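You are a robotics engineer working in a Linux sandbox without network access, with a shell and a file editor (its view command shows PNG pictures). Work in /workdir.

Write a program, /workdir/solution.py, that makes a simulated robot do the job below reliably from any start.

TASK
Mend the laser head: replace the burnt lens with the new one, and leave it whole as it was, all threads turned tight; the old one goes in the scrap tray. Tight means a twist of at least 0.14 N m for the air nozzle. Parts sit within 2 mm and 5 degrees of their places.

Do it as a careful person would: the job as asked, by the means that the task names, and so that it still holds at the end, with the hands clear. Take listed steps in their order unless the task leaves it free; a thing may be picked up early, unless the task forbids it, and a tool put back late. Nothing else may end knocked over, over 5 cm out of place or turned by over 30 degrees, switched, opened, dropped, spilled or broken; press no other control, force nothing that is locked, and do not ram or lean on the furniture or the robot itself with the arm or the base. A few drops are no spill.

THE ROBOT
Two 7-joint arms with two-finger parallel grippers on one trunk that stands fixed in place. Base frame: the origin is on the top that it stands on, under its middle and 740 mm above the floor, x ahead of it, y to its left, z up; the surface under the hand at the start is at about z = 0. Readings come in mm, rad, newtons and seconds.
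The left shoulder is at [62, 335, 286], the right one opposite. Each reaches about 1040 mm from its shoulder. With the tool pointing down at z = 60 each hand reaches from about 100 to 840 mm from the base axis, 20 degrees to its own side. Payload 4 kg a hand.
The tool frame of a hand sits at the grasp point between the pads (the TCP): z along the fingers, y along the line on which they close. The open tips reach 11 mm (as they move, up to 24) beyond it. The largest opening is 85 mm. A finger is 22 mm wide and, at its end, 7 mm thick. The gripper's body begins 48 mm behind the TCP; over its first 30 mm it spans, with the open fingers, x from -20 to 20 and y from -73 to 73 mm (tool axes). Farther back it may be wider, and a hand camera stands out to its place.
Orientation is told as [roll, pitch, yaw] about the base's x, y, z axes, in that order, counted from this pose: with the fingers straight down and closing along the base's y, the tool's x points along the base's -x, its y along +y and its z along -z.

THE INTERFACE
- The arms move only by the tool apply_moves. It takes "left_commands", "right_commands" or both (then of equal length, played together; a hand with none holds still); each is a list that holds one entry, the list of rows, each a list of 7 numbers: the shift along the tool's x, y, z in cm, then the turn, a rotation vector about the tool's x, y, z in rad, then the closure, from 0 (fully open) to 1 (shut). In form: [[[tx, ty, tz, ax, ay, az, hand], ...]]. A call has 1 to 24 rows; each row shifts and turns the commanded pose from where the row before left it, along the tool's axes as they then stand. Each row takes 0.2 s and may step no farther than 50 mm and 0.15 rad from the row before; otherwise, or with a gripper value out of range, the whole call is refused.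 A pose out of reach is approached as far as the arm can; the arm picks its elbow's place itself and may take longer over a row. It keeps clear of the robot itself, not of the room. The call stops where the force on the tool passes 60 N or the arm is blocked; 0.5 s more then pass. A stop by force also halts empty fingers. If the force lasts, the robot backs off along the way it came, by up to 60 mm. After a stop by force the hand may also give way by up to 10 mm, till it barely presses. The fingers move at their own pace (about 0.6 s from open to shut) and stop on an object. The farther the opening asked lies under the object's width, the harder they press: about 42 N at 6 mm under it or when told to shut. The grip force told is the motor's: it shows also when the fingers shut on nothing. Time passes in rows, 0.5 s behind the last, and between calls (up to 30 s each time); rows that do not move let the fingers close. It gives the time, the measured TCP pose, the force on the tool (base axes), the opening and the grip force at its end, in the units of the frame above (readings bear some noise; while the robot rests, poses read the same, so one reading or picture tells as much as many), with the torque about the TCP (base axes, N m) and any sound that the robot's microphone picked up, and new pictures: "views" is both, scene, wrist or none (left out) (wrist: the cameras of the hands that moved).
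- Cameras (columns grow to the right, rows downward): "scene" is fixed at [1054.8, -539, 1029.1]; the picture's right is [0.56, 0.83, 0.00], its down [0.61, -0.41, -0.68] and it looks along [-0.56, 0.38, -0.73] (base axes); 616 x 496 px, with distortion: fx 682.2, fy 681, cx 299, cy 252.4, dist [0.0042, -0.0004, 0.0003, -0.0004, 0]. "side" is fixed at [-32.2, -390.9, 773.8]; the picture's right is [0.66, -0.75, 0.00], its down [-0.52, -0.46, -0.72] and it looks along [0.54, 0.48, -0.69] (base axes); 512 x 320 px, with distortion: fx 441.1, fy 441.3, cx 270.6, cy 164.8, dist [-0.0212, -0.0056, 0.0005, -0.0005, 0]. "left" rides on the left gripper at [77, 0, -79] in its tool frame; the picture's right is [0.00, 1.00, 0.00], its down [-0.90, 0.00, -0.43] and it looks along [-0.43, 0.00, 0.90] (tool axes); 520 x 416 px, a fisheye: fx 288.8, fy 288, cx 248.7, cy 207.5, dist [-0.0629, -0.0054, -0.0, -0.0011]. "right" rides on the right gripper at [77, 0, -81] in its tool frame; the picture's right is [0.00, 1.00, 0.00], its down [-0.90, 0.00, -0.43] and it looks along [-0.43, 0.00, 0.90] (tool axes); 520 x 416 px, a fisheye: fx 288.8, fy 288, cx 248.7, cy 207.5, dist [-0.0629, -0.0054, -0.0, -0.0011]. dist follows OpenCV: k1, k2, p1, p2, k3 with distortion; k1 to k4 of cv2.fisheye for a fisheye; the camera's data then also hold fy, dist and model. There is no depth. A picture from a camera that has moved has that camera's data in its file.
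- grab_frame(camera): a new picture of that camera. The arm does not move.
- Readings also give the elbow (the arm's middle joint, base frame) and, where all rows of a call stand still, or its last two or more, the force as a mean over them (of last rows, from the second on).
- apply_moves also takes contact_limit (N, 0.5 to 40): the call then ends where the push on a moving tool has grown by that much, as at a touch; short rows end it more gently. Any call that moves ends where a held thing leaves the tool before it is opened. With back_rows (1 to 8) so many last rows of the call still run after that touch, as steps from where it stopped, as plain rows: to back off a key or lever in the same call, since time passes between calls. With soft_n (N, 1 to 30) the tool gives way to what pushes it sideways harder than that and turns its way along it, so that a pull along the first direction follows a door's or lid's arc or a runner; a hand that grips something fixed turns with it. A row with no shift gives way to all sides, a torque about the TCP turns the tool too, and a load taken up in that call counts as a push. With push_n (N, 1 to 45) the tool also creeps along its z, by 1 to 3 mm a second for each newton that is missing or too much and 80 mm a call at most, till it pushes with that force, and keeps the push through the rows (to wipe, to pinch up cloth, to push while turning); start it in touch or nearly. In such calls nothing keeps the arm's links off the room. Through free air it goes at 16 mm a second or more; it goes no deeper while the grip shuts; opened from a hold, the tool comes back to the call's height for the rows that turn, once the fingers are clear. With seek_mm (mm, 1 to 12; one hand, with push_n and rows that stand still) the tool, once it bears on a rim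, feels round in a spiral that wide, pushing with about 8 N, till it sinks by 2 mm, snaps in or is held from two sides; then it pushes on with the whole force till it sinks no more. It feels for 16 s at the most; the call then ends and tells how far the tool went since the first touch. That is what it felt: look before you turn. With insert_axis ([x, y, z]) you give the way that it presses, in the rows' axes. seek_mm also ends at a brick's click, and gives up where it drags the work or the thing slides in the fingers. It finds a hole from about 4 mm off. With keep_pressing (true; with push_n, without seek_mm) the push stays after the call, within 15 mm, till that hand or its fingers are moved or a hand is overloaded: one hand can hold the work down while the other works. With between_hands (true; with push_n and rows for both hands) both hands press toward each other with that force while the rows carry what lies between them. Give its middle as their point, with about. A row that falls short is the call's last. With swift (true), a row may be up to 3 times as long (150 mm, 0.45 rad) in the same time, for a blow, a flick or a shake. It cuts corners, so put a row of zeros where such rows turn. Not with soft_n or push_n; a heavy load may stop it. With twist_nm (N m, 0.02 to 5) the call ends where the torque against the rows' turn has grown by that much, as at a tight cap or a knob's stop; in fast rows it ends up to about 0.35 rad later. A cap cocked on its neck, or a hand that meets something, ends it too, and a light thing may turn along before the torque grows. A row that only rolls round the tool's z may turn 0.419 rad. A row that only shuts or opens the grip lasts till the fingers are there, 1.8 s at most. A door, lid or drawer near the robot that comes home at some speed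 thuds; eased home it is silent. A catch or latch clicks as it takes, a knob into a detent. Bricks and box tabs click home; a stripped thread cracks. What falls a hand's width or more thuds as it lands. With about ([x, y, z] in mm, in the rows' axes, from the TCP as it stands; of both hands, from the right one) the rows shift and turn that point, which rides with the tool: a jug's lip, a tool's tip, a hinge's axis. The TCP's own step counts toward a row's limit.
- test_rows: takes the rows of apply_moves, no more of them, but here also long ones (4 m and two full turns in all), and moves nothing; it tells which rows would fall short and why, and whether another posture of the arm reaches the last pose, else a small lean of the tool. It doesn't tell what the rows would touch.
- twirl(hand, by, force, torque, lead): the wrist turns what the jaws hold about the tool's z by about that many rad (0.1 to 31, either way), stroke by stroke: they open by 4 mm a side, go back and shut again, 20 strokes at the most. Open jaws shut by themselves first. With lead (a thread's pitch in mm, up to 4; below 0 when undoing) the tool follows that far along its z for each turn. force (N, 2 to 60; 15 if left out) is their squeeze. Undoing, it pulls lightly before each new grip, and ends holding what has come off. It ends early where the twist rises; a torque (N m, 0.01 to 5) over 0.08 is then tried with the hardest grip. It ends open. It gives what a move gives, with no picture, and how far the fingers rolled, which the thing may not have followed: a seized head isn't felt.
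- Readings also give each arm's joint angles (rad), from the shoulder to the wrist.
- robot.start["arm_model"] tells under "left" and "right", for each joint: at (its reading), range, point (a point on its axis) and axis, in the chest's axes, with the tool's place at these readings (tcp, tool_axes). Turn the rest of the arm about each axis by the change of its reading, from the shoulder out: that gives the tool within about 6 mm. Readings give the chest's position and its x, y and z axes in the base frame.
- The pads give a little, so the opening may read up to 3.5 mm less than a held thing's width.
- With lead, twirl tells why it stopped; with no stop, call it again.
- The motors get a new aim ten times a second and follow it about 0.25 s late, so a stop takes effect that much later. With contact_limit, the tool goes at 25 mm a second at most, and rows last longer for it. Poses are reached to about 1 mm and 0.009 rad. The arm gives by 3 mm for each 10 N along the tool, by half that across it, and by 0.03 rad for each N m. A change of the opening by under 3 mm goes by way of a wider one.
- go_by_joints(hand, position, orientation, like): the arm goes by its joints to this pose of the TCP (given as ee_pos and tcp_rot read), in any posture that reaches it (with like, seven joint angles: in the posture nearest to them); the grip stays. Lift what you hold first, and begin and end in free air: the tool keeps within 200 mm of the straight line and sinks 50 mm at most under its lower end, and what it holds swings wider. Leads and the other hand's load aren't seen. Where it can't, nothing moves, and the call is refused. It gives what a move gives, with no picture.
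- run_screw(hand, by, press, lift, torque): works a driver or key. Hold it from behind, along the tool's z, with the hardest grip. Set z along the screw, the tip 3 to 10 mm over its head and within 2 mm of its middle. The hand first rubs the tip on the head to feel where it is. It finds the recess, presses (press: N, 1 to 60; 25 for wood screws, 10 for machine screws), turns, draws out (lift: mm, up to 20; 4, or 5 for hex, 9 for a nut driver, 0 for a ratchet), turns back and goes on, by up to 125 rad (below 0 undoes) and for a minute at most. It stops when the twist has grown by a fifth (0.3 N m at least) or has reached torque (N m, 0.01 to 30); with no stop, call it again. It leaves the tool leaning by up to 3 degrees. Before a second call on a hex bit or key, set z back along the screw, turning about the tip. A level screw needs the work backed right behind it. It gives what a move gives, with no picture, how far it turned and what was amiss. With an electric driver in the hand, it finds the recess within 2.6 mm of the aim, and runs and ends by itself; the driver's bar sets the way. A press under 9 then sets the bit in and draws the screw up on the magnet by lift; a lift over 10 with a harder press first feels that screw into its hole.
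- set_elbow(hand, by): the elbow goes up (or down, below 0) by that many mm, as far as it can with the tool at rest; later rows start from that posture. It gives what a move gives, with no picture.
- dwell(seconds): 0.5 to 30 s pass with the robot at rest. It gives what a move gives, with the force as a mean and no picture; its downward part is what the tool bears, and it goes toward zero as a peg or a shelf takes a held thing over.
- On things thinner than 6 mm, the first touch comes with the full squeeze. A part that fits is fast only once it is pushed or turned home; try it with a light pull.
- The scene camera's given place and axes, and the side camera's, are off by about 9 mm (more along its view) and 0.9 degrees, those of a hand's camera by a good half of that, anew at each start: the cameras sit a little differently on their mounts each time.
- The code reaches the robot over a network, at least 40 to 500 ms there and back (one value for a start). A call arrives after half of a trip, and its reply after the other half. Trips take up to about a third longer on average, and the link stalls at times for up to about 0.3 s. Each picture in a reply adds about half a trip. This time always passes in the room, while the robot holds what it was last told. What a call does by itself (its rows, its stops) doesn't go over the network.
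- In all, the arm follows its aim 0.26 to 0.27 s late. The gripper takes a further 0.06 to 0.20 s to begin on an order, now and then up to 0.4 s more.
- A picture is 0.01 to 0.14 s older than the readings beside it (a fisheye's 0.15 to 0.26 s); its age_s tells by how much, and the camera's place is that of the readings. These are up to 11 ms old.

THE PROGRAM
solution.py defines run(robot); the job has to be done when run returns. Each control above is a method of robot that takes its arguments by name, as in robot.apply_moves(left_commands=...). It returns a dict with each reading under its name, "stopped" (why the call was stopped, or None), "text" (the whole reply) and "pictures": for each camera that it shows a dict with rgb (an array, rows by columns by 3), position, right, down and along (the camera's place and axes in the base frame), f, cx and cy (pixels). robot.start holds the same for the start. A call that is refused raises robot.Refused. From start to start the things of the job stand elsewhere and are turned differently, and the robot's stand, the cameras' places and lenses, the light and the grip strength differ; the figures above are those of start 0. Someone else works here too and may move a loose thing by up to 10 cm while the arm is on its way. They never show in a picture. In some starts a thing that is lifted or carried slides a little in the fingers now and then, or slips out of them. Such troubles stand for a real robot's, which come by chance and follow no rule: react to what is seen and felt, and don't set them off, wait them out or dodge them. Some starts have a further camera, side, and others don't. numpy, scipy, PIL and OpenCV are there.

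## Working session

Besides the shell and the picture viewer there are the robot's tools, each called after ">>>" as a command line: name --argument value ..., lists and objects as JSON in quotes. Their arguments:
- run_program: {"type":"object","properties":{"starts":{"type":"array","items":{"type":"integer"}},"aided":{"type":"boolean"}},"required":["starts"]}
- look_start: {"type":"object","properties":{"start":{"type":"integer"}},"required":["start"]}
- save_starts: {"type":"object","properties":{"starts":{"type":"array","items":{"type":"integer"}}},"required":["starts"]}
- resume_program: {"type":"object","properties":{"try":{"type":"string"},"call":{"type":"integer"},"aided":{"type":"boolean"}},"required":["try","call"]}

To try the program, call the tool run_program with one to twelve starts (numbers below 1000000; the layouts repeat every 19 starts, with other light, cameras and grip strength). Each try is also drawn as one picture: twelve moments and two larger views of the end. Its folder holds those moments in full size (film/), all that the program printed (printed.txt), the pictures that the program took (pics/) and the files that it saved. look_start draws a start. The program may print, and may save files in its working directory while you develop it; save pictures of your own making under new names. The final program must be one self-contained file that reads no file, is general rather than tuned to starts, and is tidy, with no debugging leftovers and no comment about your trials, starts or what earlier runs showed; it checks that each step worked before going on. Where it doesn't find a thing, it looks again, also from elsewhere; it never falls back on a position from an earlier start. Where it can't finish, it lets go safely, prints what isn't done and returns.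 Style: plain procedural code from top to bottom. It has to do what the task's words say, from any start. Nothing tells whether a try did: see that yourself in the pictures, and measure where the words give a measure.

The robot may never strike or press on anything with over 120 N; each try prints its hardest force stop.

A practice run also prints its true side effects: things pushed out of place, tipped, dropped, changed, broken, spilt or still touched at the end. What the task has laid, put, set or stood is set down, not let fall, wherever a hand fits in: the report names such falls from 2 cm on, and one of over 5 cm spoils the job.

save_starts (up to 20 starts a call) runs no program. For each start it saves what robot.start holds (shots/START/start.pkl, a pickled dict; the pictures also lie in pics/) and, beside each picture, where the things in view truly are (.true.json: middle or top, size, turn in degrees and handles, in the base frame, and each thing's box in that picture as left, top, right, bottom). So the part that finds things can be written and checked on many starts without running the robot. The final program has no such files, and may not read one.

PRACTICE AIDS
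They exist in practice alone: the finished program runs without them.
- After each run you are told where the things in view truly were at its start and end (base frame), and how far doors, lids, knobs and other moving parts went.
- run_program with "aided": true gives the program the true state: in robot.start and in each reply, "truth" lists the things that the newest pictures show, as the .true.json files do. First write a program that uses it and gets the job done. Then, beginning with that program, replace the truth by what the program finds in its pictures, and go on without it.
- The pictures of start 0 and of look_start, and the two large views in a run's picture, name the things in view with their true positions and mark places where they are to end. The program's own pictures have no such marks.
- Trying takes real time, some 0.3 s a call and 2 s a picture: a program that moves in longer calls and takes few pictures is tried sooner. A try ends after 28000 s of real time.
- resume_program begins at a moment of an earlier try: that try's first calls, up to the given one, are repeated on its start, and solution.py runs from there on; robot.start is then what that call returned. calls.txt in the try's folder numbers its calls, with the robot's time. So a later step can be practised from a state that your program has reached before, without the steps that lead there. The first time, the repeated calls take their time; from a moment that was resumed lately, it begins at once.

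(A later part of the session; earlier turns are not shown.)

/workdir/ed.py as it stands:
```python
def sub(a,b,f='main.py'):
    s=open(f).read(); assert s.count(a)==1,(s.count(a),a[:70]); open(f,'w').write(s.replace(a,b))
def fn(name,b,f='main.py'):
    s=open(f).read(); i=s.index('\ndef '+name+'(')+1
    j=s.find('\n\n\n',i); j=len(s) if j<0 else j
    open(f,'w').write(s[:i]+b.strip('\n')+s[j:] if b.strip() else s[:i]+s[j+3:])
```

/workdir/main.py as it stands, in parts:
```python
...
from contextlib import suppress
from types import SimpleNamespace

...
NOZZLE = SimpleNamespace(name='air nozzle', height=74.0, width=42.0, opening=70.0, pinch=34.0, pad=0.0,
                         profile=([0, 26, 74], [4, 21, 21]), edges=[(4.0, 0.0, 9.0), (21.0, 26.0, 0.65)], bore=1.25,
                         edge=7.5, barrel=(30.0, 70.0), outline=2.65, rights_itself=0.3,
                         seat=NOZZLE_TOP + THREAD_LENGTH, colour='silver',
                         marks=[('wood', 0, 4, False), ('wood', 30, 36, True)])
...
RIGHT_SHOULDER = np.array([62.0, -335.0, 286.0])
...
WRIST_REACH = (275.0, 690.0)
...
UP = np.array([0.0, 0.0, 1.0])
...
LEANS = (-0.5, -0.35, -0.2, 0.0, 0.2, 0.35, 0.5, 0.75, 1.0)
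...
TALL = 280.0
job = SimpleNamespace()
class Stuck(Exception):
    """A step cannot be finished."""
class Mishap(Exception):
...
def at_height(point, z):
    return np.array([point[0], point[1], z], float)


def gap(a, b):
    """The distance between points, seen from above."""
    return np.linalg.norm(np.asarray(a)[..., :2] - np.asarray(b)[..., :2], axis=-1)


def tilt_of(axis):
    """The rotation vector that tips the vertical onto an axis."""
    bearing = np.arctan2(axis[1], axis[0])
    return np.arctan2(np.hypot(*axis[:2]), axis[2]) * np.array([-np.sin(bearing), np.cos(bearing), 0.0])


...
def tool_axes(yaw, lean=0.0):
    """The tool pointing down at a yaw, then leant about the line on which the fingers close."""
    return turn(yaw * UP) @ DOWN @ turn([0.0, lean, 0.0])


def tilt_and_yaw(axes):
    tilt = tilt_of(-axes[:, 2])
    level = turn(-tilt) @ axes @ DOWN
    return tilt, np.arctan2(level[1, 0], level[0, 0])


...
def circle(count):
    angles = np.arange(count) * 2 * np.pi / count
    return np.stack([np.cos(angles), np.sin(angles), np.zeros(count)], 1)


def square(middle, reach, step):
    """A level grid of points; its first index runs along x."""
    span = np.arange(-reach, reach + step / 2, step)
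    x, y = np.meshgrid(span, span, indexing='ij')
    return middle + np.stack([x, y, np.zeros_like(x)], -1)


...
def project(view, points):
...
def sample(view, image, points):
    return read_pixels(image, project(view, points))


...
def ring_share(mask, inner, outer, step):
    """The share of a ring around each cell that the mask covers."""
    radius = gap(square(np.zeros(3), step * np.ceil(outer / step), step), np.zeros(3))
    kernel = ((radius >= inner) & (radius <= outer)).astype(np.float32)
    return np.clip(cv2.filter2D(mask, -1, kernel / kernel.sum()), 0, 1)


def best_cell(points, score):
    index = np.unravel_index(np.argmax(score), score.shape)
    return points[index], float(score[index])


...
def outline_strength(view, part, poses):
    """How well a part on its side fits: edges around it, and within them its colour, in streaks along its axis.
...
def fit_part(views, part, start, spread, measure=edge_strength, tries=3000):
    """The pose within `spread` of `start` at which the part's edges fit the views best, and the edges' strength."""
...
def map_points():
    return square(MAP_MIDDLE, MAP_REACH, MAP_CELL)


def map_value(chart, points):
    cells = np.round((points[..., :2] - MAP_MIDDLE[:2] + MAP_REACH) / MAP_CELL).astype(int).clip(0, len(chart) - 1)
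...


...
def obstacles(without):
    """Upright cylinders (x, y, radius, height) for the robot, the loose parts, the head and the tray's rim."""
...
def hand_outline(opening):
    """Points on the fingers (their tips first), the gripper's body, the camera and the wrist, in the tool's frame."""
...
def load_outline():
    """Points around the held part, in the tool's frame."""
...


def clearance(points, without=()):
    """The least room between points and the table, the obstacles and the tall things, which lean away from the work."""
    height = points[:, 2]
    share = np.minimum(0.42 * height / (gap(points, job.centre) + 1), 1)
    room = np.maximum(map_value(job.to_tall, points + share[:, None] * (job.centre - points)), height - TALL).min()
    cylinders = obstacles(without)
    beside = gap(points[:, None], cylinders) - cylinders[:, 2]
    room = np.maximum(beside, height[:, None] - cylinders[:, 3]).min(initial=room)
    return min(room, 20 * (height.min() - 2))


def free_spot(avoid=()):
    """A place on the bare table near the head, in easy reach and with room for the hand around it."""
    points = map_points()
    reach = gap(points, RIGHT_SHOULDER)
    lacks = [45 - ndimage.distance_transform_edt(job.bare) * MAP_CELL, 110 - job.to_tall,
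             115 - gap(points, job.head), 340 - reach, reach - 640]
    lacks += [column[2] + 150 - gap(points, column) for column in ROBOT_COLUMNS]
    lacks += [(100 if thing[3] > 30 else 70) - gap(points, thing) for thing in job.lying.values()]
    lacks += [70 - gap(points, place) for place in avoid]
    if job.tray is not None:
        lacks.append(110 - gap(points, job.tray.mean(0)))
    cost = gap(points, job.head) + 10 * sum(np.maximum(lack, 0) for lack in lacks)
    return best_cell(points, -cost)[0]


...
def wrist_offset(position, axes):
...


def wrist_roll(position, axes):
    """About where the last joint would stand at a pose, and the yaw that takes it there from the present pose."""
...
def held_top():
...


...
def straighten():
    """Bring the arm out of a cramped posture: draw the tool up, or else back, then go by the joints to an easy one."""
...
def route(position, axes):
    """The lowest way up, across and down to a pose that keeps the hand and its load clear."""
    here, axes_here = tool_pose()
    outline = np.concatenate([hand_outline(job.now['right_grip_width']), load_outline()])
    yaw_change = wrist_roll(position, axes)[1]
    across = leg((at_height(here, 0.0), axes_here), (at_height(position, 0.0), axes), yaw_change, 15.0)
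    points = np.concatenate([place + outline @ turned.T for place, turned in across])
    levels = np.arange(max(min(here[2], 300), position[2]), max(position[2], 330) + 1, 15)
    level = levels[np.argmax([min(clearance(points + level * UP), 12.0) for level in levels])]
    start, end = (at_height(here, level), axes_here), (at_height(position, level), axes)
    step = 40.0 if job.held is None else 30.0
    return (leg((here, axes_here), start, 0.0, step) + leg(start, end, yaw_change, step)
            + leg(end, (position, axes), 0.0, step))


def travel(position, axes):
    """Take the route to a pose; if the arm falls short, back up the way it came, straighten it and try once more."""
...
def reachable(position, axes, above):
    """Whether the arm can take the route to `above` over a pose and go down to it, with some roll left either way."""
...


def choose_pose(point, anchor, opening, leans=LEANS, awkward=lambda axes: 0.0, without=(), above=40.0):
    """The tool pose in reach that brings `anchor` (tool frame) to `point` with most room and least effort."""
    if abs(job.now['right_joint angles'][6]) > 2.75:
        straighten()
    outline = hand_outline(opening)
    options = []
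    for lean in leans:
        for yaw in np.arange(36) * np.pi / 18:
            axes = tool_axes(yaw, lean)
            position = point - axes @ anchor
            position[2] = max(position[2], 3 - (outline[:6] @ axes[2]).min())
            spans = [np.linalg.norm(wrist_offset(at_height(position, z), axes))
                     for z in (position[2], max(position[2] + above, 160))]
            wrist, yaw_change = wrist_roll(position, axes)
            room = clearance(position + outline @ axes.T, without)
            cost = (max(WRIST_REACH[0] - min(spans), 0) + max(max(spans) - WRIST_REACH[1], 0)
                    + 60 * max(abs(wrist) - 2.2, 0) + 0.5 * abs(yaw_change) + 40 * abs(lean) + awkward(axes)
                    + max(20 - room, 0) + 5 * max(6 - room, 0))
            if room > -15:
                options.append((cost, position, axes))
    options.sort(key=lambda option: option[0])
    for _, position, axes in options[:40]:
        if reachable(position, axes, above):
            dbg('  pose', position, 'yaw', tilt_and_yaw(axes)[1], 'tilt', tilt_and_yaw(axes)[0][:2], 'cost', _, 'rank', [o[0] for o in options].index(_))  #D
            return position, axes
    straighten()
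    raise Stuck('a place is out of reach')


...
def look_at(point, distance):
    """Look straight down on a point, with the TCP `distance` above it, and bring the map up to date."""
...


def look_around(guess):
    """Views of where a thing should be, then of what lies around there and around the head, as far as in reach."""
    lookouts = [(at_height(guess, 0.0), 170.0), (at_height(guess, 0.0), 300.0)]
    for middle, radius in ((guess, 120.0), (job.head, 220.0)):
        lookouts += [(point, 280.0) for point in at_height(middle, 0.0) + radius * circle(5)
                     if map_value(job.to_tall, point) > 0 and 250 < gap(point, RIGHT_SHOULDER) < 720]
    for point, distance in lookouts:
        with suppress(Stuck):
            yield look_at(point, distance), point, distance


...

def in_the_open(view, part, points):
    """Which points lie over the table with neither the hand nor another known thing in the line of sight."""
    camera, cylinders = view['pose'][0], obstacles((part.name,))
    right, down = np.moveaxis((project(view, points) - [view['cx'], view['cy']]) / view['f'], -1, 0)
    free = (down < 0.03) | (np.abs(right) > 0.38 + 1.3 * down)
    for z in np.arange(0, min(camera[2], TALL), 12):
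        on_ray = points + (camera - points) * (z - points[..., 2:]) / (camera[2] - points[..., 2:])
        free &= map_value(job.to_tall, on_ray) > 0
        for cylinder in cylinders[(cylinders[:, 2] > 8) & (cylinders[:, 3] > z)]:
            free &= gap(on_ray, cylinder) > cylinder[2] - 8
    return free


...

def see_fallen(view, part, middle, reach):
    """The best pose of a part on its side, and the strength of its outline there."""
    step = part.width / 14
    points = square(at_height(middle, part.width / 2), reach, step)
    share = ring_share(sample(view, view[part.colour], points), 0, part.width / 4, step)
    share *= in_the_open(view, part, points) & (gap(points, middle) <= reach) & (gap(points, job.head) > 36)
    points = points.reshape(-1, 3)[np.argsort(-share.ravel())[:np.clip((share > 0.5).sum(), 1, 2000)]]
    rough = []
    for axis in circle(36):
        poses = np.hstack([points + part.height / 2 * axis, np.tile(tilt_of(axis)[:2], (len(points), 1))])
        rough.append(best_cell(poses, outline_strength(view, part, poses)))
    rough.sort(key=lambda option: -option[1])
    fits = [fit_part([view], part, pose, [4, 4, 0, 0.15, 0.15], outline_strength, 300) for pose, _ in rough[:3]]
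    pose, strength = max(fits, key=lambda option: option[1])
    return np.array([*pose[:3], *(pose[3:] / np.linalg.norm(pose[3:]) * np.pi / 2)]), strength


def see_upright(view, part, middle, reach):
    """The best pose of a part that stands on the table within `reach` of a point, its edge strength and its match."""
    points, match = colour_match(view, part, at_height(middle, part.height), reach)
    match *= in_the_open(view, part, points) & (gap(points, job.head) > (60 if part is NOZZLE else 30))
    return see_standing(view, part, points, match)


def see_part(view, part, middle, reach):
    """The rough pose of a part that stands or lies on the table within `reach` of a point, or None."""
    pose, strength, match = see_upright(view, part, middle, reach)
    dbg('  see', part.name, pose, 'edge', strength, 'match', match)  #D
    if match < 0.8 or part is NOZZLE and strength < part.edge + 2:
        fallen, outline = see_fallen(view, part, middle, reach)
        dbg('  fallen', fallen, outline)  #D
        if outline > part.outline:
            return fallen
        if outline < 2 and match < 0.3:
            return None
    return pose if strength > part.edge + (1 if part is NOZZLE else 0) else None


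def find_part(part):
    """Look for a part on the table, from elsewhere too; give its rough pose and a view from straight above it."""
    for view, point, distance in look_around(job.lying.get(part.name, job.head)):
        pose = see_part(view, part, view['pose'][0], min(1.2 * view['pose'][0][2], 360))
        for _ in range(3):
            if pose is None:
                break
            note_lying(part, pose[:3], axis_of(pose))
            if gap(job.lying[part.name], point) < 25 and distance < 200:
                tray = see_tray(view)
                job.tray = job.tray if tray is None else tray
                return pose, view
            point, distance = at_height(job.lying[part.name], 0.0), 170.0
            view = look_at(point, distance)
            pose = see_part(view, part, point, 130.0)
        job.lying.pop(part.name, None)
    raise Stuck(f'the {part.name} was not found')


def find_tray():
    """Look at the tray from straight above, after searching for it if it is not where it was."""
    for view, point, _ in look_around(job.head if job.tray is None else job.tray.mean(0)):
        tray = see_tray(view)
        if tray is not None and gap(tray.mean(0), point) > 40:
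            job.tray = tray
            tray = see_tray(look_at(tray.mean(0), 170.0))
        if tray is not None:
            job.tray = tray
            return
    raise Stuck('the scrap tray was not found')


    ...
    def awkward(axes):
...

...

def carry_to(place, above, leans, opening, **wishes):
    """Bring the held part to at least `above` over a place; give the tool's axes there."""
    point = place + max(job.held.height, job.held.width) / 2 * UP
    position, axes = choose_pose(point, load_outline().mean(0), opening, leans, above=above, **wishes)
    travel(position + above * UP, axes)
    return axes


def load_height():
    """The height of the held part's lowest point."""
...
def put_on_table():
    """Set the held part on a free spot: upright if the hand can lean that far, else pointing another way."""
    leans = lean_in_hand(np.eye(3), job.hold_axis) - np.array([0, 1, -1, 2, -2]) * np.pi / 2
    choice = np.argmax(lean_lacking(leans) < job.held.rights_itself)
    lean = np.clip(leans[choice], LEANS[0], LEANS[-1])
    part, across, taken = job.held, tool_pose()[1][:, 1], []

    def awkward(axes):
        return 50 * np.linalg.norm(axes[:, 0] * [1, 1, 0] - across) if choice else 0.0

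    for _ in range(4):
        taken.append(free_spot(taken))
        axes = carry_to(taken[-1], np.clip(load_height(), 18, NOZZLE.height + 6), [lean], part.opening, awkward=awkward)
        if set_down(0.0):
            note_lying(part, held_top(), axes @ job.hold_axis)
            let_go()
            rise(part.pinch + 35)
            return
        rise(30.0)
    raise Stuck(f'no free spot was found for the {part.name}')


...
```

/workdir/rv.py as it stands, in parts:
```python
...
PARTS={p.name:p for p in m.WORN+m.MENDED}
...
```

View /workdir/pics/a.png

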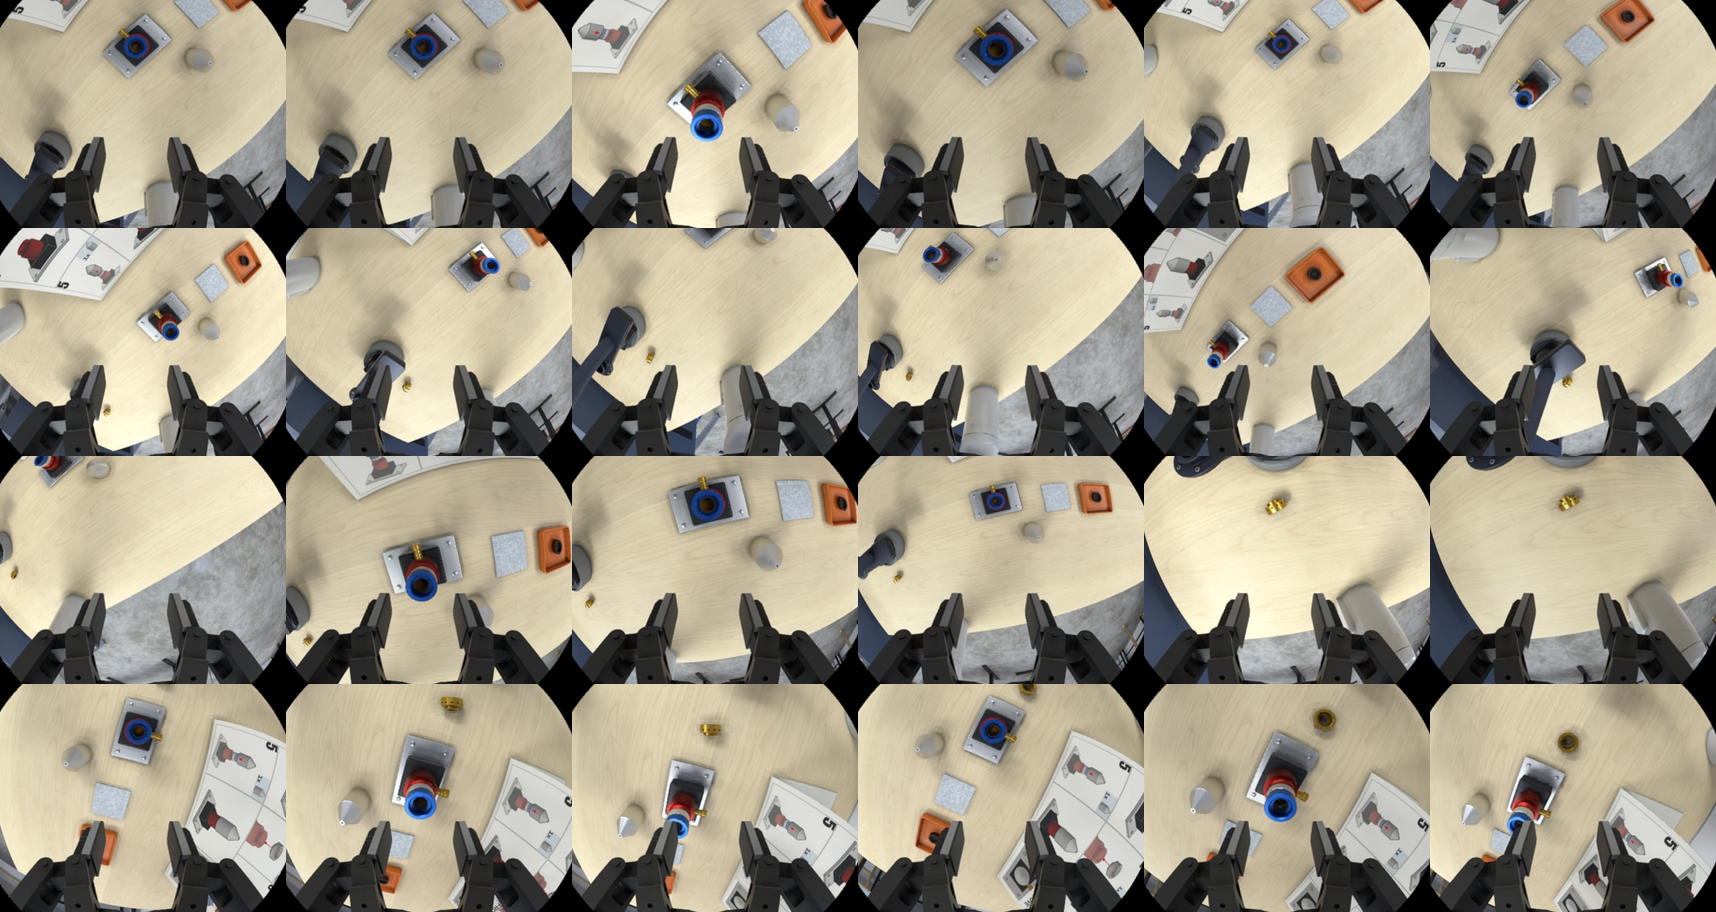

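```bash
cd /workdir && python - <<'E'
from ed import *
fn('clearance','''
def clearance(points, without=(), overhang=25.0):
    """The least room between points and the table, the obstacles and the tall things.

    Tall things are taken to lean away from the work, by `overhang` at the most."""
    height = points[:, 2]
    share = np.minimum(0.42 * height, overhang) / np.maximum(gap(points, job.centre), overhang)
    room = np.maximum(map_value(job.to_tall, points + share[:, None] * (job.centre - points)), height - TALL).min()
    cylinders = obstacles(without)
    beside = gap(points[:, None], cylinders) - cylinders[:, 2]
    room = np.maximum(beside, height[:, None] - cylinders[:, 3]).min(initial=room)
    return min(room, 20 * (height.min() - 2))
''')
sub("clearance(points + level * UP)","clearance(points + level * UP, overhang=110.0)")
sub('''def free_spot(avoid=()):
    """A place on the bare table near the head, in easy reach and with room for the hand around it."""''',
'''def free_spots(avoid):
    """Places on the bare table near the head, in easy reach and with room for the hand around them, the best first."""''')
sub("""    return best_cell(points, -cost)[0]
""","""    spots = []
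    for _ in range(8):
        spots.append(best_cell(points, -cost)[0])
        cost[gap(points, spots[-1]) < 60] = np.inf
    return np.array(spots)
""")
fn('choose_pose','''
def choose_pose(points, anchor, opening, leans=LEANS, awkward=lambda axes: 0.0, without=(), above=40.0):
    """The tool pose in reach that brings `anchor` (tool frame) to one of the points with most room and least effort."""
    if abs(job.now['right_joint angles'][6]) > 2.75:
        straighten()
    outline = hand_outline(opening)
    options = []
    for (rank, point), lean, yaw in product(enumerate(np.atleast_2d(points)), leans, np.arange(36) * np.pi / 18):
        axes = tool_axes(yaw, lean)
        position = point - axes @ anchor
        position[2] = max(position[2], 3 - (outline[:6] @ axes[2]).min())
        spans = [np.linalg.norm(wrist_offset(at_height(position, z), axes))
                 for z in (position[2], max(position[2] + above, 160))]
        wrist, yaw_change = wrist_roll(position, axes)
        room = clearance(position + outline @ axes.T, without)
        cost = (max(WRIST_REACH[0] - min(spans), 0) + max(max(spans) - WRIST_REACH[1], 0)
                + 60 * max(abs(wrist) - 2.2, 0) + 0.5 * abs(yaw_change) + 40 * abs(lean) + awkward(axes)
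                + max(20 - room, 0) + 5 * max(6 - room, 0) + 6 * rank)
        if room > -15:
            options.append((cost, position, axes))
    options.sort(key=lambda option: option[0])
    for _, position, axes in options[:60]:
        if reachable(position, axes, above):
            dbg('  pose', position, 'yaw', tilt_and_yaw(axes)[1], 'tilt', tilt_and_yaw(axes)[0][:2], 'cost', _, 'rank', [o[0] for o in options].index(_), 'room', clearance(position + outline @ axes.T, without))  #D
            return position, axes
    straighten()
    raise Stuck('a place is out of reach')
''')
sub("from types import SimpleNamespace","from itertools import product\nfrom types import SimpleNamespace")
fn('carry_to','''
def carry_to(places, above, leans, opening, **wishes):
    """Bring the held part to at least `above` over one of the places; give the tool's axes there."""
    points = places + max(job.held.height, job.held.width) / 2 * UP
    position, axes = choose_pose(points, load_outline().mean(0), opening, leans, above=above, **wishes)
    travel(position + above * UP, axes)
    return axes
''')
sub("""        taken.append(free_spot(taken))
        axes = carry_to(taken[-1], np.clip(load_height(), 18, NOZZLE.height + 6), [lean], part.opening, awkward=awkward)
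""","""        above = np.clip(load_height(), 18, NOZZLE.height + 6)
        axes = carry_to(free_spots(taken), above, [lean], part.opening, awkward=awkward)
        taken.append(held_top())
""")
fn('look_around','')
sub('''def in_the_open(view, part, points):
    """Which points lie over the table with neither the hand nor another known thing in the line of sight."""
    camera, cylinders = view['pose'][0], obstacles((part.name,))
    right, down = np.moveaxis((project(view, points) - [view['cx'], view['cy']]) / view['f'], -1, 0)
    free = (down < 0.03) | (np.abs(right) > 0.38 + 1.3 * down)
''','''def in_the_open(view, name, points):
    """Which points lie over the table with neither the hand nor a known thing other than `name` in the way."""
    camera, cylinders = view['pose'][0], obstacles((name,))
    right, down = np.moveaxis((project(view, points) - [view['cx'], view['cy']]) / view['f'], -1, 0)
    free = (down < 0.03) | (np.abs(right) > 0.38 + 1.3 * down)
''')
sub("match *= in_the_open(view, part, points)","match *= in_the_open(view, part.name, points)")
fn('see_fallen','''
def see_fallen(view, part, middle, reach, allowed=lambda points: True):
    """The best pose of a part on its side whose middle is within `reach` of a point, and its outline's strength."""
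    step = part.width / 14
    points = square(middle, reach, step)
    share = ring_share(sample(view, view[part.colour], points), 0, part.width / 4, step)
    share *= allowed(points) & (gap(points, middle) <= reach)
    points = points.reshape(-1, 3)[np.argsort(-share.ravel())[:np.clip((share > 0.5).sum(), 1, 2000)]]
    rough = []
    for axis in circle(36):
        poses = np.hstack([points + part.height / 2 * axis, np.tile(tilt_of(axis)[:2], (len(points), 1))])
        rough.append(best_cell(poses, outline_strength(view, part, poses)))
    rough.sort(key=lambda option: -option[1])
    fits = [fit_part([view], part, pose, [4, 4, 0, 0.15, 0.15], outline_strength, 300) for pose, _ in rough[:3]]
    pose, strength = max(fits, key=lambda option: option[1])
    return np.array([*pose[:3], *(pose[3:] / np.linalg.norm(pose[3:]) * np.pi / 2)]), strength
''')
sub("""        fallen, outline = see_fallen(view, part, middle, reach)
""","""        fallen, outline = see_fallen(view, part, at_height(middle, part.width / 2), reach,
                                     lambda points: in_the_open(view, part.name, points) & (gap(points, job.head) > 36))
""")
sub('''def find_part(part):''','''def look_around(name, guess):
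    """Views of where a thing should be, then of the nearest places in reach that no view has shown yet."""
    points = map_points()
    reach = gap(points, RIGHT_SHOULDER)
    unseen = reach < 780
    point, distance = at_height(guess, 0.0), 170.0
    for _ in range(20):
        with suppress(Stuck):
            view = look_at(point, distance)
            yield view, point, distance
            shown = in_the_open(view, name, points) & (sample(view, view['rgb'], points).max(-1) > 0)
            unseen &= ~ndimage.binary_erosion(shown & (gap(points, point) < distance), iterations=4)
        wanted = ndimage.binary_erosion(unseen & (job.to_tall > 0), iterations=3)
        if not wanted.any():
            break
        place = best_cell(points, wanted / (gap(points, guess) + 1))[0]
        unseen &= gap(points, place) > 60
        roomy = (job.to_tall > 100) & (reach > 250) & (reach < 700)
        point, distance = best_cell(points, roomy / (gap(points, place) + 1))[0], 280.0


def find_part(part):''')
sub("look_around(job.lying.get(part.name, job.head))","look_around(part.name, job.lying.get(part.name, job.head))")
sub("look_around(job.head if job.tray is None else job.tray.mean(0))","look_around('tray', job.head if job.tray is None else job.tray.mean(0))")
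E
cat > t31.py <<'E'
from rv import *
import sys
# cocked-on-head test: every picture taken by see_on_head, for every ring
for d in sorted(glob.glob('runs/04[148]_*')+glob.glob('runs/037_*')):
    if not os.path.exists(d+'/log.txt'): continue
    for l in open(d+'/log.txt'):
        g=re.match(r'\s*(\d+) ON HEAD (.*?) (None|\[.*\]) (\S+) (\S+)',l)
        if not g or g[2]=='air nozzle': continue
        v=view(d,int(g[1])); part=PARTS[g[2]]
        pose,s=m.see_fallen(v,part,m.at_height(m.job.head,part.seat-1),12.0)
        print(d[5:],g[1],g[2],'upright',g[4],g[5],'side %.2f'%s,pose-[*m.job.head[:2],0,0,0] if s>2 else '')
E
python t31.py
```

```text
037_start39 110 air ring upright 4.577 0.152 side 0.00 
037_start39 114 spacer upright 5.764 0.971 side 2.05 [ 3.79 -1.21 98.    1.23  0.98]
037_start39 252 air ring upright 5.328 0.166 side 1.13 
037_start39 256 spacer upright 5.776 0.982 side 1.93 
037_start39 303 spacer upright 5.724 0.966 side 1.92 
037_start39 345 spacer upright 5.753 0.968 side 1.87 
037_start39 372 air ring upright 5.760 0.185 side 1.11 
037_start39 376 spacer upright 5.880 0.983 side 1.87 
037_start39 488 spacer upright 5.692 0.996 side 1.84 
037_start39 527 spacer upright 5.832 0.980 side 1.96 
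037_start39 556 spacer upright 5.770 0.989 side 1.97 
037_start40 190 new lens upright 0.000 0.000 side 0.83 
037_start41 114 air ring upright 5.644 0.944 side 1.81 
037_start41 137 spacer upright 5.999 0.913 side 1.96 
037_start41 234 spacer upright 0.000 0.000 side 0.00 
037_start41 238 new lens upright 7.129 0.902 side 1.57 
037_start49 285 spacer upright 6.461 1.000 side 2.19 [ 3.13 -0.55 98.   -0.61  1.45]
041_start53 116 air ring upright 4.977 0.156 side 0.00 
041_start53 120 spacer upright 5.934 0.993 side 2.54 [-0.75 -1.84 98.    1.19 -1.02]
041_start53 291 spacer upright 5.776 0.965 side 2.29 [-0.07 -3.09 98.    1.22 -0.99]
041_start53 320 spacer upright 5.925 0.984 side 2.24 [-1.93 -1.02 98.    1.19 -1.02]
041_start53 350 spacer upright 5.769 0.983 side 2.26 [ 0.08 -2.68 98.    1.19 -1.02]
041_start61 114 air ring upright 0.000 0.000 side 0.00 
041_start61 118 spacer upright 6.229 0.935 side 2.23 [ 0.08 -3.14 98.    1.2  -1.02]
041_start61 266 air ring upright 4.962 0.190 side 1.36 
041_start61 270 spacer upright 6.125 0.985 side 1.97 
041_start64 100 air ring upright 5.357 0.946 side 1.81 
044_start72 116 air ring upright 0.000 0.000 side 0.00 
044_start72 120 spacer upright 5.870 0.970 side 2.25 [-3.37  0.96 98.    0.74 -1.38]
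044_start72 273 spacer upright 5.896 0.997 side 2.10 [-3.36 -0.98 98.    0.74 -1.38]
044_start72 303 spacer upright 5.597 0.939 side 1.93 
044_start75 139 spacer upright 0.000 0.000 side 0.00 
044_start75 143 burnt lens upright 4.574 0.853 side 1.90 
048_start80 246 air ring upright 4.586 0.190 side 1.08 
048_start80 250 spacer upright 5.724 0.976 side 1.97 
048_start80 301 spacer upright 5.990 0.996 side 2.01 [-3.14  0.3  98.   -0.83 -1.34]
048_start80 387 spacer upright 5.792 0.932 side 1.94 
048_start80 432 spacer upright 5.743 0.974 side 2.02 [ 1.27  3.07 98.   -1.34 -0.83]
048_start82 204 spacer upright 0.000 0.000 side 0.00 
048_start82 208 new lens upright 7.112 0.918 side 1.54 
048_start82 269 new lens upright 3.550 0.166 side 2.71 [-2.44  1.96 86.   -0.72 -1.4 ]
048_start86 287 air ring upright 5.726 0.936 side 2.07 [ -0.57  -1.94 110.     1.17   1.05]
048_start87 235 spacer upright 0.000 0.000 side 0.00 
048_start87 239 new lens upright 7.567 0.949 side 1.53 
```

```bash
cd /workdir && wc -l main.py && cat main.py | sed -n 1,420p
```

```text
1371 main.py
"""Replace the burnt lens of the laser head.

The right arm does the work and is guided by its hand camera; the left arm stands aside.
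Lengths are in mm, angles in rad, and places in the base frame unless a name says otherwise.
"""
from contextlib import suppress
from itertools import product
from types import SimpleNamespace

import cv2
import numpy as np
from scipy import ndimage, optimize
from scipy.spatial.transform import Rotation

# The laser head, from the table up.
BODY_TOP = 75.0
NOZZLE_TOP = 139.0
THREAD_LENGTH = 3.0
THREAD_ANGLE = 6 * np.pi
STROKE = 3.4
TIGHT_TWIST = 0.22
TRAY_FLOOR = 4.0
TRAY_RIM = 22.0
MOST_STEPS = 45
MOST_FAILURES = 4

# A part is placed by the middle of its top, and depths are counted from there.
#   seat: the height of its top when it is set on the head
#   pinch, pad: the depth at which it is gripped, and how far beyond the TCP that lies
#   rights_itself: the tilt from which it settles upright when let go
#   profile: depths and the radii there; barrel: the depths between which it is a plain cylinder
#   edges: circles (radius, depth, upward slope of the surface's normal); bore: the radius of a dark hole in the top
#   edge, outline: the least strength with which its circles show when it stands, and its outline when it lies
#   marks: rings seen from above (colour, inner radius, outer radius, whether the colour is there)
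RING = dict(height=17.0, width=30.0, opening=48.0, pinch=4.5, pad=19.0, profile=([0, 12, 12.1, 17], [15, 15, 10, 10]),
            edges=[(14.5, 0.3, 9.0), (10.9, 0.3, 9.0), (15.0, 11.0, 0.0)], bore=None, edge=4.0,
            barrel=(2.5, 9.5), outline=3.0, rights_itself=0.45)
NOZZLE = SimpleNamespace(name='air nozzle', height=74.0, width=42.0, opening=70.0, pinch=34.0, pad=0.0,
                         profile=([0, 26, 74], [4, 21, 21]), edges=[(4.0, 0.0, 9.0), (21.0, 26.0, 0.65)], bore=1.25,
                         edge=7.5, barrel=(30.0, 70.0), outline=2.65, rights_itself=0.3,
                         seat=NOZZLE_TOP + THREAD_LENGTH, colour='silver',
                         marks=[('wood', 0, 4, False), ('wood', 30, 36, True)])
AIR_RING = SimpleNamespace(name='air ring', seat=111.0, colour='brass', **RING,
                           marks=[('brass', 11, 14, True), ('brass', 24, 28, False)])
SPACER = SimpleNamespace(name='spacer', seat=99.0, colour='blue', **RING,
                         marks=[('blue', 11, 14, True), ('blue', 24, 28, False)])
BURNT_LENS = SimpleNamespace(name='burnt lens', seat=87.0, colour='dark', **RING,
                             marks=[('dark', 11, 14, True), ('dark', 0, 9, True), ('dark', 24, 28, False)])
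NEW_LENS = SimpleNamespace(name='new lens', seat=87.0, colour='silver', **RING,
                           marks=[('silver', 11, 14, True), ('amber', 0, 6, True), ('amber', 12, 17, False)])
WORN = [BURNT_LENS, SPACER, AIR_RING, NOZZLE]
MENDED = [NEW_LENS, SPACER, AIR_RING, NOZZLE]

# The robot.
RIGHT_SHOULDER = np.array([62.0, -335.0, 286.0])
LEFT_SHOULDER = np.array([62.0, 335.0, 286.0])
ROBOT_COLUMNS = [[62.0, 335.0, 80.0, 900.0], [62.0, -335.0, 60.0, 900.0], [0.0, 0.0, 50.0, 900.0]]
TOOL_LENGTH = 310.0
WRIST_REACH = (275.0, 690.0)
DOWN = np.diag([-1.0, 1.0, -1.0])
UP = np.array([0.0, 0.0, 1.0])
EASY_POSE = dict(position=[330.0, -100.0, 300.0], orientation=[0.0, 0.0, -2.2],
                 like=[0.0, 0.2, -0.8, 1.7, 0.1, 1.3, 0.0])
LEANS = (-0.5, -0.35, -0.2, 0.0, 0.2, 0.35, 0.5, 0.75, 1.0)

# The map of the table.
MAP_MIDDLE = np.array([400.0, 0.0, 0.0])
MAP_REACH = 640.0
MAP_CELL = 4.0
TALL = 280.0

job = SimpleNamespace()


class Stuck(Exception):
    """A step cannot be finished."""


class Mishap(Exception):
    """A part is not where it should be."""


# ---------------------------------------------------------------- geometry

def wrap(angle):
    return (angle + np.pi) % (2 * np.pi) - np.pi


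def turn(vector):
    return Rotation.from_rotvec(vector).as_matrix()


def at_height(point, z):
    return np.array([point[0], point[1], z], float)


def gap(a, b):
    """The distance between points, seen from above."""
    return np.linalg.norm(np.asarray(a)[..., :2] - np.asarray(b)[..., :2], axis=-1)


def tilt_of(axis):
    """The rotation vector that tips the vertical onto an axis."""
    bearing = np.arctan2(axis[1], axis[0])
    return np.arctan2(np.hypot(*axis[:2]), axis[2]) * np.array([-np.sin(bearing), np.cos(bearing), 0.0])


def axis_of(pose):
    """The axis of a part whose pose is (x, y, z of its top, tilt about x, tilt about y)."""
    return turn([*pose[3:], 0.0])[:, 2]


def tool_axes(yaw, lean=0.0):
    """The tool pointing down at a yaw, then leant about the line on which the fingers close."""
    return turn(yaw * UP) @ DOWN @ turn([0.0, lean, 0.0])


def tilt_and_yaw(axes):
    tilt = tilt_of(-axes[:, 2])
    level = turn(-tilt) @ axes @ DOWN
    return tilt, np.arctan2(level[1, 0], level[0, 0])


def lean_in_hand(axes, axis):
    """The angle from the back of the tool to an axis, about the line on which the fingers close."""
    return np.arctan2(axis @ axes[:, 0], -axis @ axes[:, 2])


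def circle(count):
    angles = np.arange(count) * 2 * np.pi / count
    return np.stack([np.cos(angles), np.sin(angles), np.zeros(count)], 1)


def square(middle, reach, step):
    """A level grid of points; its first index runs along x."""
    span = np.arange(-reach, reach + step / 2, step)
    x, y = np.meshgrid(span, span, indexing='ij')
    return middle + np.stack([x, y, np.zeros_like(x)], -1)


# ---------------------------------------------------------------- pictures

def camera_pose(picture, mount):
    """The camera's place and axes, corrected by the shift and turn of its mount."""
    axes = np.stack([picture['right'], picture['down'], picture['along']], 1)
    return picture['position'] + axes @ mount[:3], axes @ turn(mount[3:])


def project(view, points):
    position, axes = view['pose']
    x, y, z = np.moveaxis((points - position) @ axes, -1, 0)
    radius = np.hypot(x, y) + 1e-9
    angle = np.arctan2(radius, z)
    if view.get('model') == 'fisheye':
        scale = angle * np.polyval([*view['dist'][::-1], 1.0], angle ** 2) / radius
    else:
        scale = 1 / np.maximum(z, 1.0)
    pixels = np.stack([view['cx'] + view['f'] * scale * x, view['cy'] + view.get('fy', view['f']) * scale * y], -1)
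    return np.where(angle[..., None] < 1.0, pixels, -1000.0)


def read_pixels(image, pixels):
    """The image's values at a 2-d array of pixels; zero outside it."""
    return cv2.remap(image.astype(np.float32, copy=False), pixels.astype(np.float32), None, cv2.INTER_LINEAR)


def sample(view, image, points):
    return read_pixels(image, project(view, points))


def table_tone(view, tone):
    """The tone of the wood: the warm one among the common light tones on the table's plane."""
    points = square(MAP_MIDDLE, 360, 10)
    tones = sample(view, tone, points)[sample(view, np.ones(tone.shape[:2]), points) > 0.99]
    if len(tones) < 200:
        tones = tone[::8, ::8].reshape(-1, 3)
    tones = tones[tones[:, 0] > np.percentile(tones[:, 0], 90) - 0.6]
    wood = np.array([0.0, np.percentile(tones[:, 1], 75), np.median(tones[:, 2])])
    for _ in range(4):
        distance = np.abs(tones[:, 1:] - wood[1:]).max(1)
        wood = np.median(tones[distance <= max(0.06, distance.min())], 0)
    return wood


def make_view(picture, mount=np.zeros(6), wood=None):
    """A picture with its gradients and its colours, which are judged against the wood of the table."""
    view = dict(picture, pose=camera_pose(picture, mount))
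    rgb = cv2.GaussianBlur(picture['rgb'].astype(np.float32), (0, 0), 0.7)
    view['dx'], view['dy'] = cv2.Sobel(rgb, -1, 1, 0) / 8, cv2.Sobel(rgb, -1, 0, 1) / 8
    tone = np.log(rgb + 12) @ np.array([[1 / 3, 1 / 3, 1 / 3], [1, 0, -1], [-0.5, 1, -0.5]], np.float32).T
    view['wood tone'] = table_tone(view, tone) if wood is None else wood
    light, warm, green = np.moveaxis(tone - view['wood tone'], -1, 0)
    woody = (np.abs(warm - 0.02) < 0.11) & (np.abs(green) < 0.05) & (light > -0.7)
    colours = dict(wood=cv2.medianBlur(woody.astype(np.uint8), 5),
                   dark=(light < -0.85) & (np.abs(warm) < 0.45),
                   red=(warm > 0.3) & (green < -0.25) & (light < -0.5),
                   orange=(warm > 0.5) & (green < 0.09) & (green > -0.25),
                   brass=(warm > 0.25) & (green > 0.06),
                   amber=(warm > 0.3) & (green > -0.03),
                   blue=warm < -0.65,
                   silver=((warm < -0.08) | (rgb.min(-1) > 240)) & (warm > -0.6) & (light > -0.85))
    view.update({name: mask.astype(np.float32) for name, mask in colours.items()})
    return view


def ring_share(mask, inner, outer, step):
    """The share of a ring around each cell that the mask covers."""
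    radius = gap(square(np.zeros(3), step * np.ceil(outer / step), step), np.zeros(3))
    kernel = ((radius >= inner) & (radius <= outer)).astype(np.float32)
    return np.clip(cv2.filter2D(mask, -1, kernel / kernel.sum()), 0, 1)


def best_cell(points, score):
    index = np.unravel_index(np.argmax(score), score.shape)
    return points[index], float(score[index])


def contrast_across(view, points, way=None):
    """The colour gradient across a direction, or across closed rings of points, there positive if lighter outside."""
    pixels = project(view, points)
    along = np.roll(pixels, 1, 1) - np.roll(pixels, -1, 1) if way is None else project(view, points + way) - pixels
    along /= np.linalg.norm(along, axis=-1, keepdims=True) + 1e-9
    return read_pixels(view['dx'], pixels) * along[..., 1:] - read_pixels(view['dy'], pixels) * along[..., :1]


def edge_strength(view, part, poses):
    """How well the part's circles lie on edges of the picture, for poses (x, y, z, tilt about x, tilt about y)."""
    axes = turn(np.pad(poses[:, 3:], ((0, 0), (0, 1))))
    tops, spokes = poses[:, None, :3], circle(36) @ axes.transpose(0, 2, 1)
    total = 0.0
    for radius, depth, slope in part.edges:
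        ring = tops - depth * axes[:, None, :, 2] + radius * spokes
        shown = np.sum((spokes[0] + slope * axes[0, :, 2]) * (view['pose'][0] - ring), -1) > 0
        strength = np.log1p(np.linalg.norm(contrast_across(view, ring), axis=-1))
        total = total + (strength * shown).sum(1) / np.maximum(shown.sum(1), 24)
    if part.bore:
        lighter = contrast_across(view, tops + part.bore * spokes[:, ::2]).mean(-1)
        total = total + 2 * np.log1p(np.maximum(lighter.mean(1) - lighter.std(1), 0))
    return total


def side_outline(part):
    """Even steps around a part that is seen from its side: depth under the top, offset across, offset to the front."""
    depths, radii = part.profile
    corners = np.array([[*depths, *depths[::-1], 0], [*radii, *np.negative(radii[::-1]), radii[0]]])
    way = np.cumsum([0, *np.hypot(*np.diff(corners))])
    depth, across = (np.interp(np.arange(48) / 48 * way[-1], way, values) for values in corners)
    return np.stack([depth, across, np.sqrt(np.maximum(np.interp(depth, depths, radii) ** 2 - across ** 2, 0))], 1)


def outline_strength(view, part, poses):
    """How well a part on its side fits: edges around it, and within them its colour, in streaks along its axis.

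    A fit on the head's foot plate, which is silver too, counts for less."""
    tops, axis = poses[:, None, :3], turn(np.pad(poses[:, 3:], ((0, 0), (0, 1))))[:, None, :, 2]
    side = np.cross(axis, view['pose'][0] - tops)
    side /= np.linalg.norm(side, axis=-1, keepdims=True)
    frame = np.concatenate([-axis, side, np.cross(side, axis)], 1)
    outline = tops + side_outline(part) @ frame
    edges = np.log1p(np.linalg.norm(contrast_across(view, outline), axis=-1))
    middle = outline.mean(1, keepdims=True)
    colour = sample(view, view[part.colour], outline + np.tile([0.3, 0.7], 24)[:, None] * (middle - outline)).mean(1)
    barrel = tops + np.array([[depth, part.width / 2 * np.sin(angle), part.width / 2 * np.cos(angle)]
                              for depth in np.linspace(*part.barrel, 5) for angle in np.linspace(-1, 1, 9)]) @ frame
    across, along = (np.log1p(np.abs(contrast_across(view, barrel, way).mean(-1))).mean(1) for way in (axis, side))
    fit = (edges.mean(1) - edges.std(1) / 2 + across - along) * np.sqrt(colour)
    return fit * np.where(gap(middle[:, 0], job.head) < 64, 0.8, 1.0)


def fit_part(views, part, start, spread, measure=edge_strength, tries=3000):
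    """The pose within `spread` of `start` at which the part's edges fit the views best, and the edges' strength."""
    random = np.random.default_rng(0)
    start, spread = np.asarray(start, float), np.asarray(spread, float)
    poses = start + spread * random.uniform(-1, 1, (tries * np.count_nonzero(spread), 5))
    best = start
    for _ in range(10):
        poses = np.clip(poses, start - spread, start + spread)
        poses[0] = best
        strength = np.mean([measure(view, part, poses) for view in views], 0)
        elite = poses[np.argsort(-strength)[:20]]
        best = elite[0]
        poses = best + random.normal(size=(300, 20)) @ (elite - elite.mean(0)) * 0.27
    return best, float(strength.max())


def colour_match(view, part, middle, reach):
    """A grid around the part's top and how well its colours match at each point."""
    points = square(middle, reach + 36, 1.5)
    pixels = project(view, points)
    score = (gap(points, middle) <= reach).astype(float)
    for colour, inner, outer, there in part.marks:
        share = ring_share(read_pixels(view[colour], pixels), inner, outer, 1.5)
        score *= share if there else 1 - share
    return points, score


# ---------------------------------------------------------------- the table and what stands on it

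def map_points():
    return square(MAP_MIDDLE, MAP_REACH, MAP_CELL)


def map_value(chart, points):
    cells = np.round((points[..., :2] - MAP_MIDDLE[:2] + MAP_REACH) / MAP_CELL).astype(int).clip(0, len(chart) - 1)
    return chart[cells[..., 0], cells[..., 1]]


def add_to_map(view):
    """Note where bare wood is seen. What is left over in large patches, the tray aside, counts as tall."""
    points = map_points()
    job.bare |= sample(view, view['wood'], points) > 0.9
    low = job.bare if job.tray is None else job.bare | (gap(points, job.tray.mean(0)) < 60)
    patches, count = ndimage.label(ndimage.binary_opening(~low, iterations=3, border_value=1))
    areas = np.bincount(patches.ravel(), minlength=count + 1) * MAP_CELL ** 2
    tall = (patches > 0) & (areas[patches] > 36000)
    job.to_tall = (ndimage.distance_transform_edt(~tall) - ndimage.distance_transform_edt(tall)) * MAP_CELL


def stack_top():
    return job.stack[-1].seat if job.stack else BODY_TOP


def obstacles(without):
    """Upright cylinders (x, y, radius, height) for the robot, the loose parts, the head and the tray's rim."""
    found = ROBOT_COLUMNS + [cylinder for name, cylinder in job.lying.items() if name not in without]
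    if job.head is not None and 'head' not in without:
        found += [[*job.head[:2], 42, 62], [*job.head[:2], 22, stack_top()]]
    if job.tray is not None:
        for a, b in zip(job.tray, np.roll(job.tray, 1, 0)):
            found += [[*point[:2], 3, TRAY_RIM] for point in np.linspace(a, b, 12)]
    return np.array(found)


def part_outline(part, top, axis):
    """Points around a part's top and foot."""
    rim = circle(8) @ turn(tilt_of(axis)).T * part.width / 2
    return np.concatenate([top + rim, top + rim - part.height * axis])


def note_lying(part, top, axis=UP):
    points = part_outline(part, top, axis)
    middle = points.mean(0)
    job.lying[part.name] = [*middle[:2], gap(points, middle).max(), points[:, 2].max()]


def hand_outline(opening):
    """Points on the fingers (their tips first), the gripper's body, the camera and the wrist, in the tool's frame."""
    half = opening / 2
    sections = [(11, half + 7, 23), (11, half + 12, 5), (14, half + 26, -15)]
    points = [[a * x, b * y, z] for x, y, z in sections for a in (-1, 0, 1) for b in (-1, 1)]
    points += [[x, y, z] for x in (-20, 20) for y in (-73, -36, 0, 36, 73) for z in (-48, -72)]
    points += [[x, y, z] for x, z in ((55, -70), (80, -70), (105, -90)) for y in (-48, -16, 16, 48)]
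    return np.concatenate([points, *(circle(8) * 50 - [0, 0, back] for back in range(90, 331, 40))])


def load_outline():
    """Points around the held part, in the tool's frame."""
    return np.zeros((0, 3)) if job.held is None else part_outline(job.held, job.hold_top, job.hold_axis)


def clearance(points, without=(), overhang=25.0):
    """The least room between points and the table, the obstacles and the tall things.

    Tall things are taken to lean away from the work, by `overhang` at the most."""
    height = points[:, 2]
    share = np.minimum(0.42 * height, overhang) / np.maximum(gap(points, job.centre), overhang)
    room = np.maximum(map_value(job.to_tall, points + share[:, None] * (job.centre - points)), height - TALL).min()
    cylinders = obstacles(without)
    beside = gap(points[:, None], cylinders) - cylinders[:, 2]
    room = np.maximum(beside, height[:, None] - cylinders[:, 3]).min(initial=room)
    return min(room, 20 * (height.min() - 2))


def free_spots(avoid):
    """Places on the bare table near the head, in easy reach and with room for the hand around them, the best first."""
    points = map_points()
    reach = gap(points, RIGHT_SHOULDER)
    lacks = [45 - ndimage.distance_transform_edt(job.bare) * MAP_CELL, 110 - job.to_tall,
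             115 - gap(points, job.head), 340 - reach, reach - 640]
    lacks += [column[2] + 150 - gap(points, column) for column in ROBOT_COLUMNS]
    lacks += [(100 if thing[3] > 30 else 70) - gap(points, thing) for thing in job.lying.values()]
    lacks += [70 - gap(points, place) for place in avoid]
    if job.tray is not None:
        lacks.append(110 - gap(points, job.tray.mean(0)))
    cost = gap(points, job.head) + 10 * sum(np.maximum(lack, 0) for lack in lacks)
    spots = []
    for _ in range(8):
        spots.append(best_cell(points, -cost)[0])
        cost[gap(points, spots[-1]) < 60] = np.inf
    return np.array(spots)


# ---------------------------------------------------------------- moving the arm

def note(reply):
    job.now.update(reply)
    return reply


def tool_pose():
    axes = Rotation.from_euler('xyz', job.now['right_tcp_rot']).as_matrix() @ DOWN
    return np.array(job.now['right_ee_pos'], float), axes


def upward_force():
    return job.now['right_wrist_force'][2]


def wrist_offset(position, axes):
    return position - TOOL_LENGTH * axes[:, 2] - RIGHT_SHOULDER


def wrist_roll(position, axes):
    """About where the last joint would stand at a pose, and the yaw that takes it there from the present pose."""
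    here, axes_here = tool_pose()
    bearings = [np.arctan2(*wrist_offset(*pose)[1::-1]) for pose in ((here, axes_here), (position, axes))]
    swing = wrap(bearings[1] - bearings[0])
    joint = job.now['right_joint angles'][6]
    wrist = wrap(joint + tilt_and_yaw(axes)[1] - tilt_and_yaw(axes_here)[1] - swing)
    return wrist, wrist - joint + swing
```

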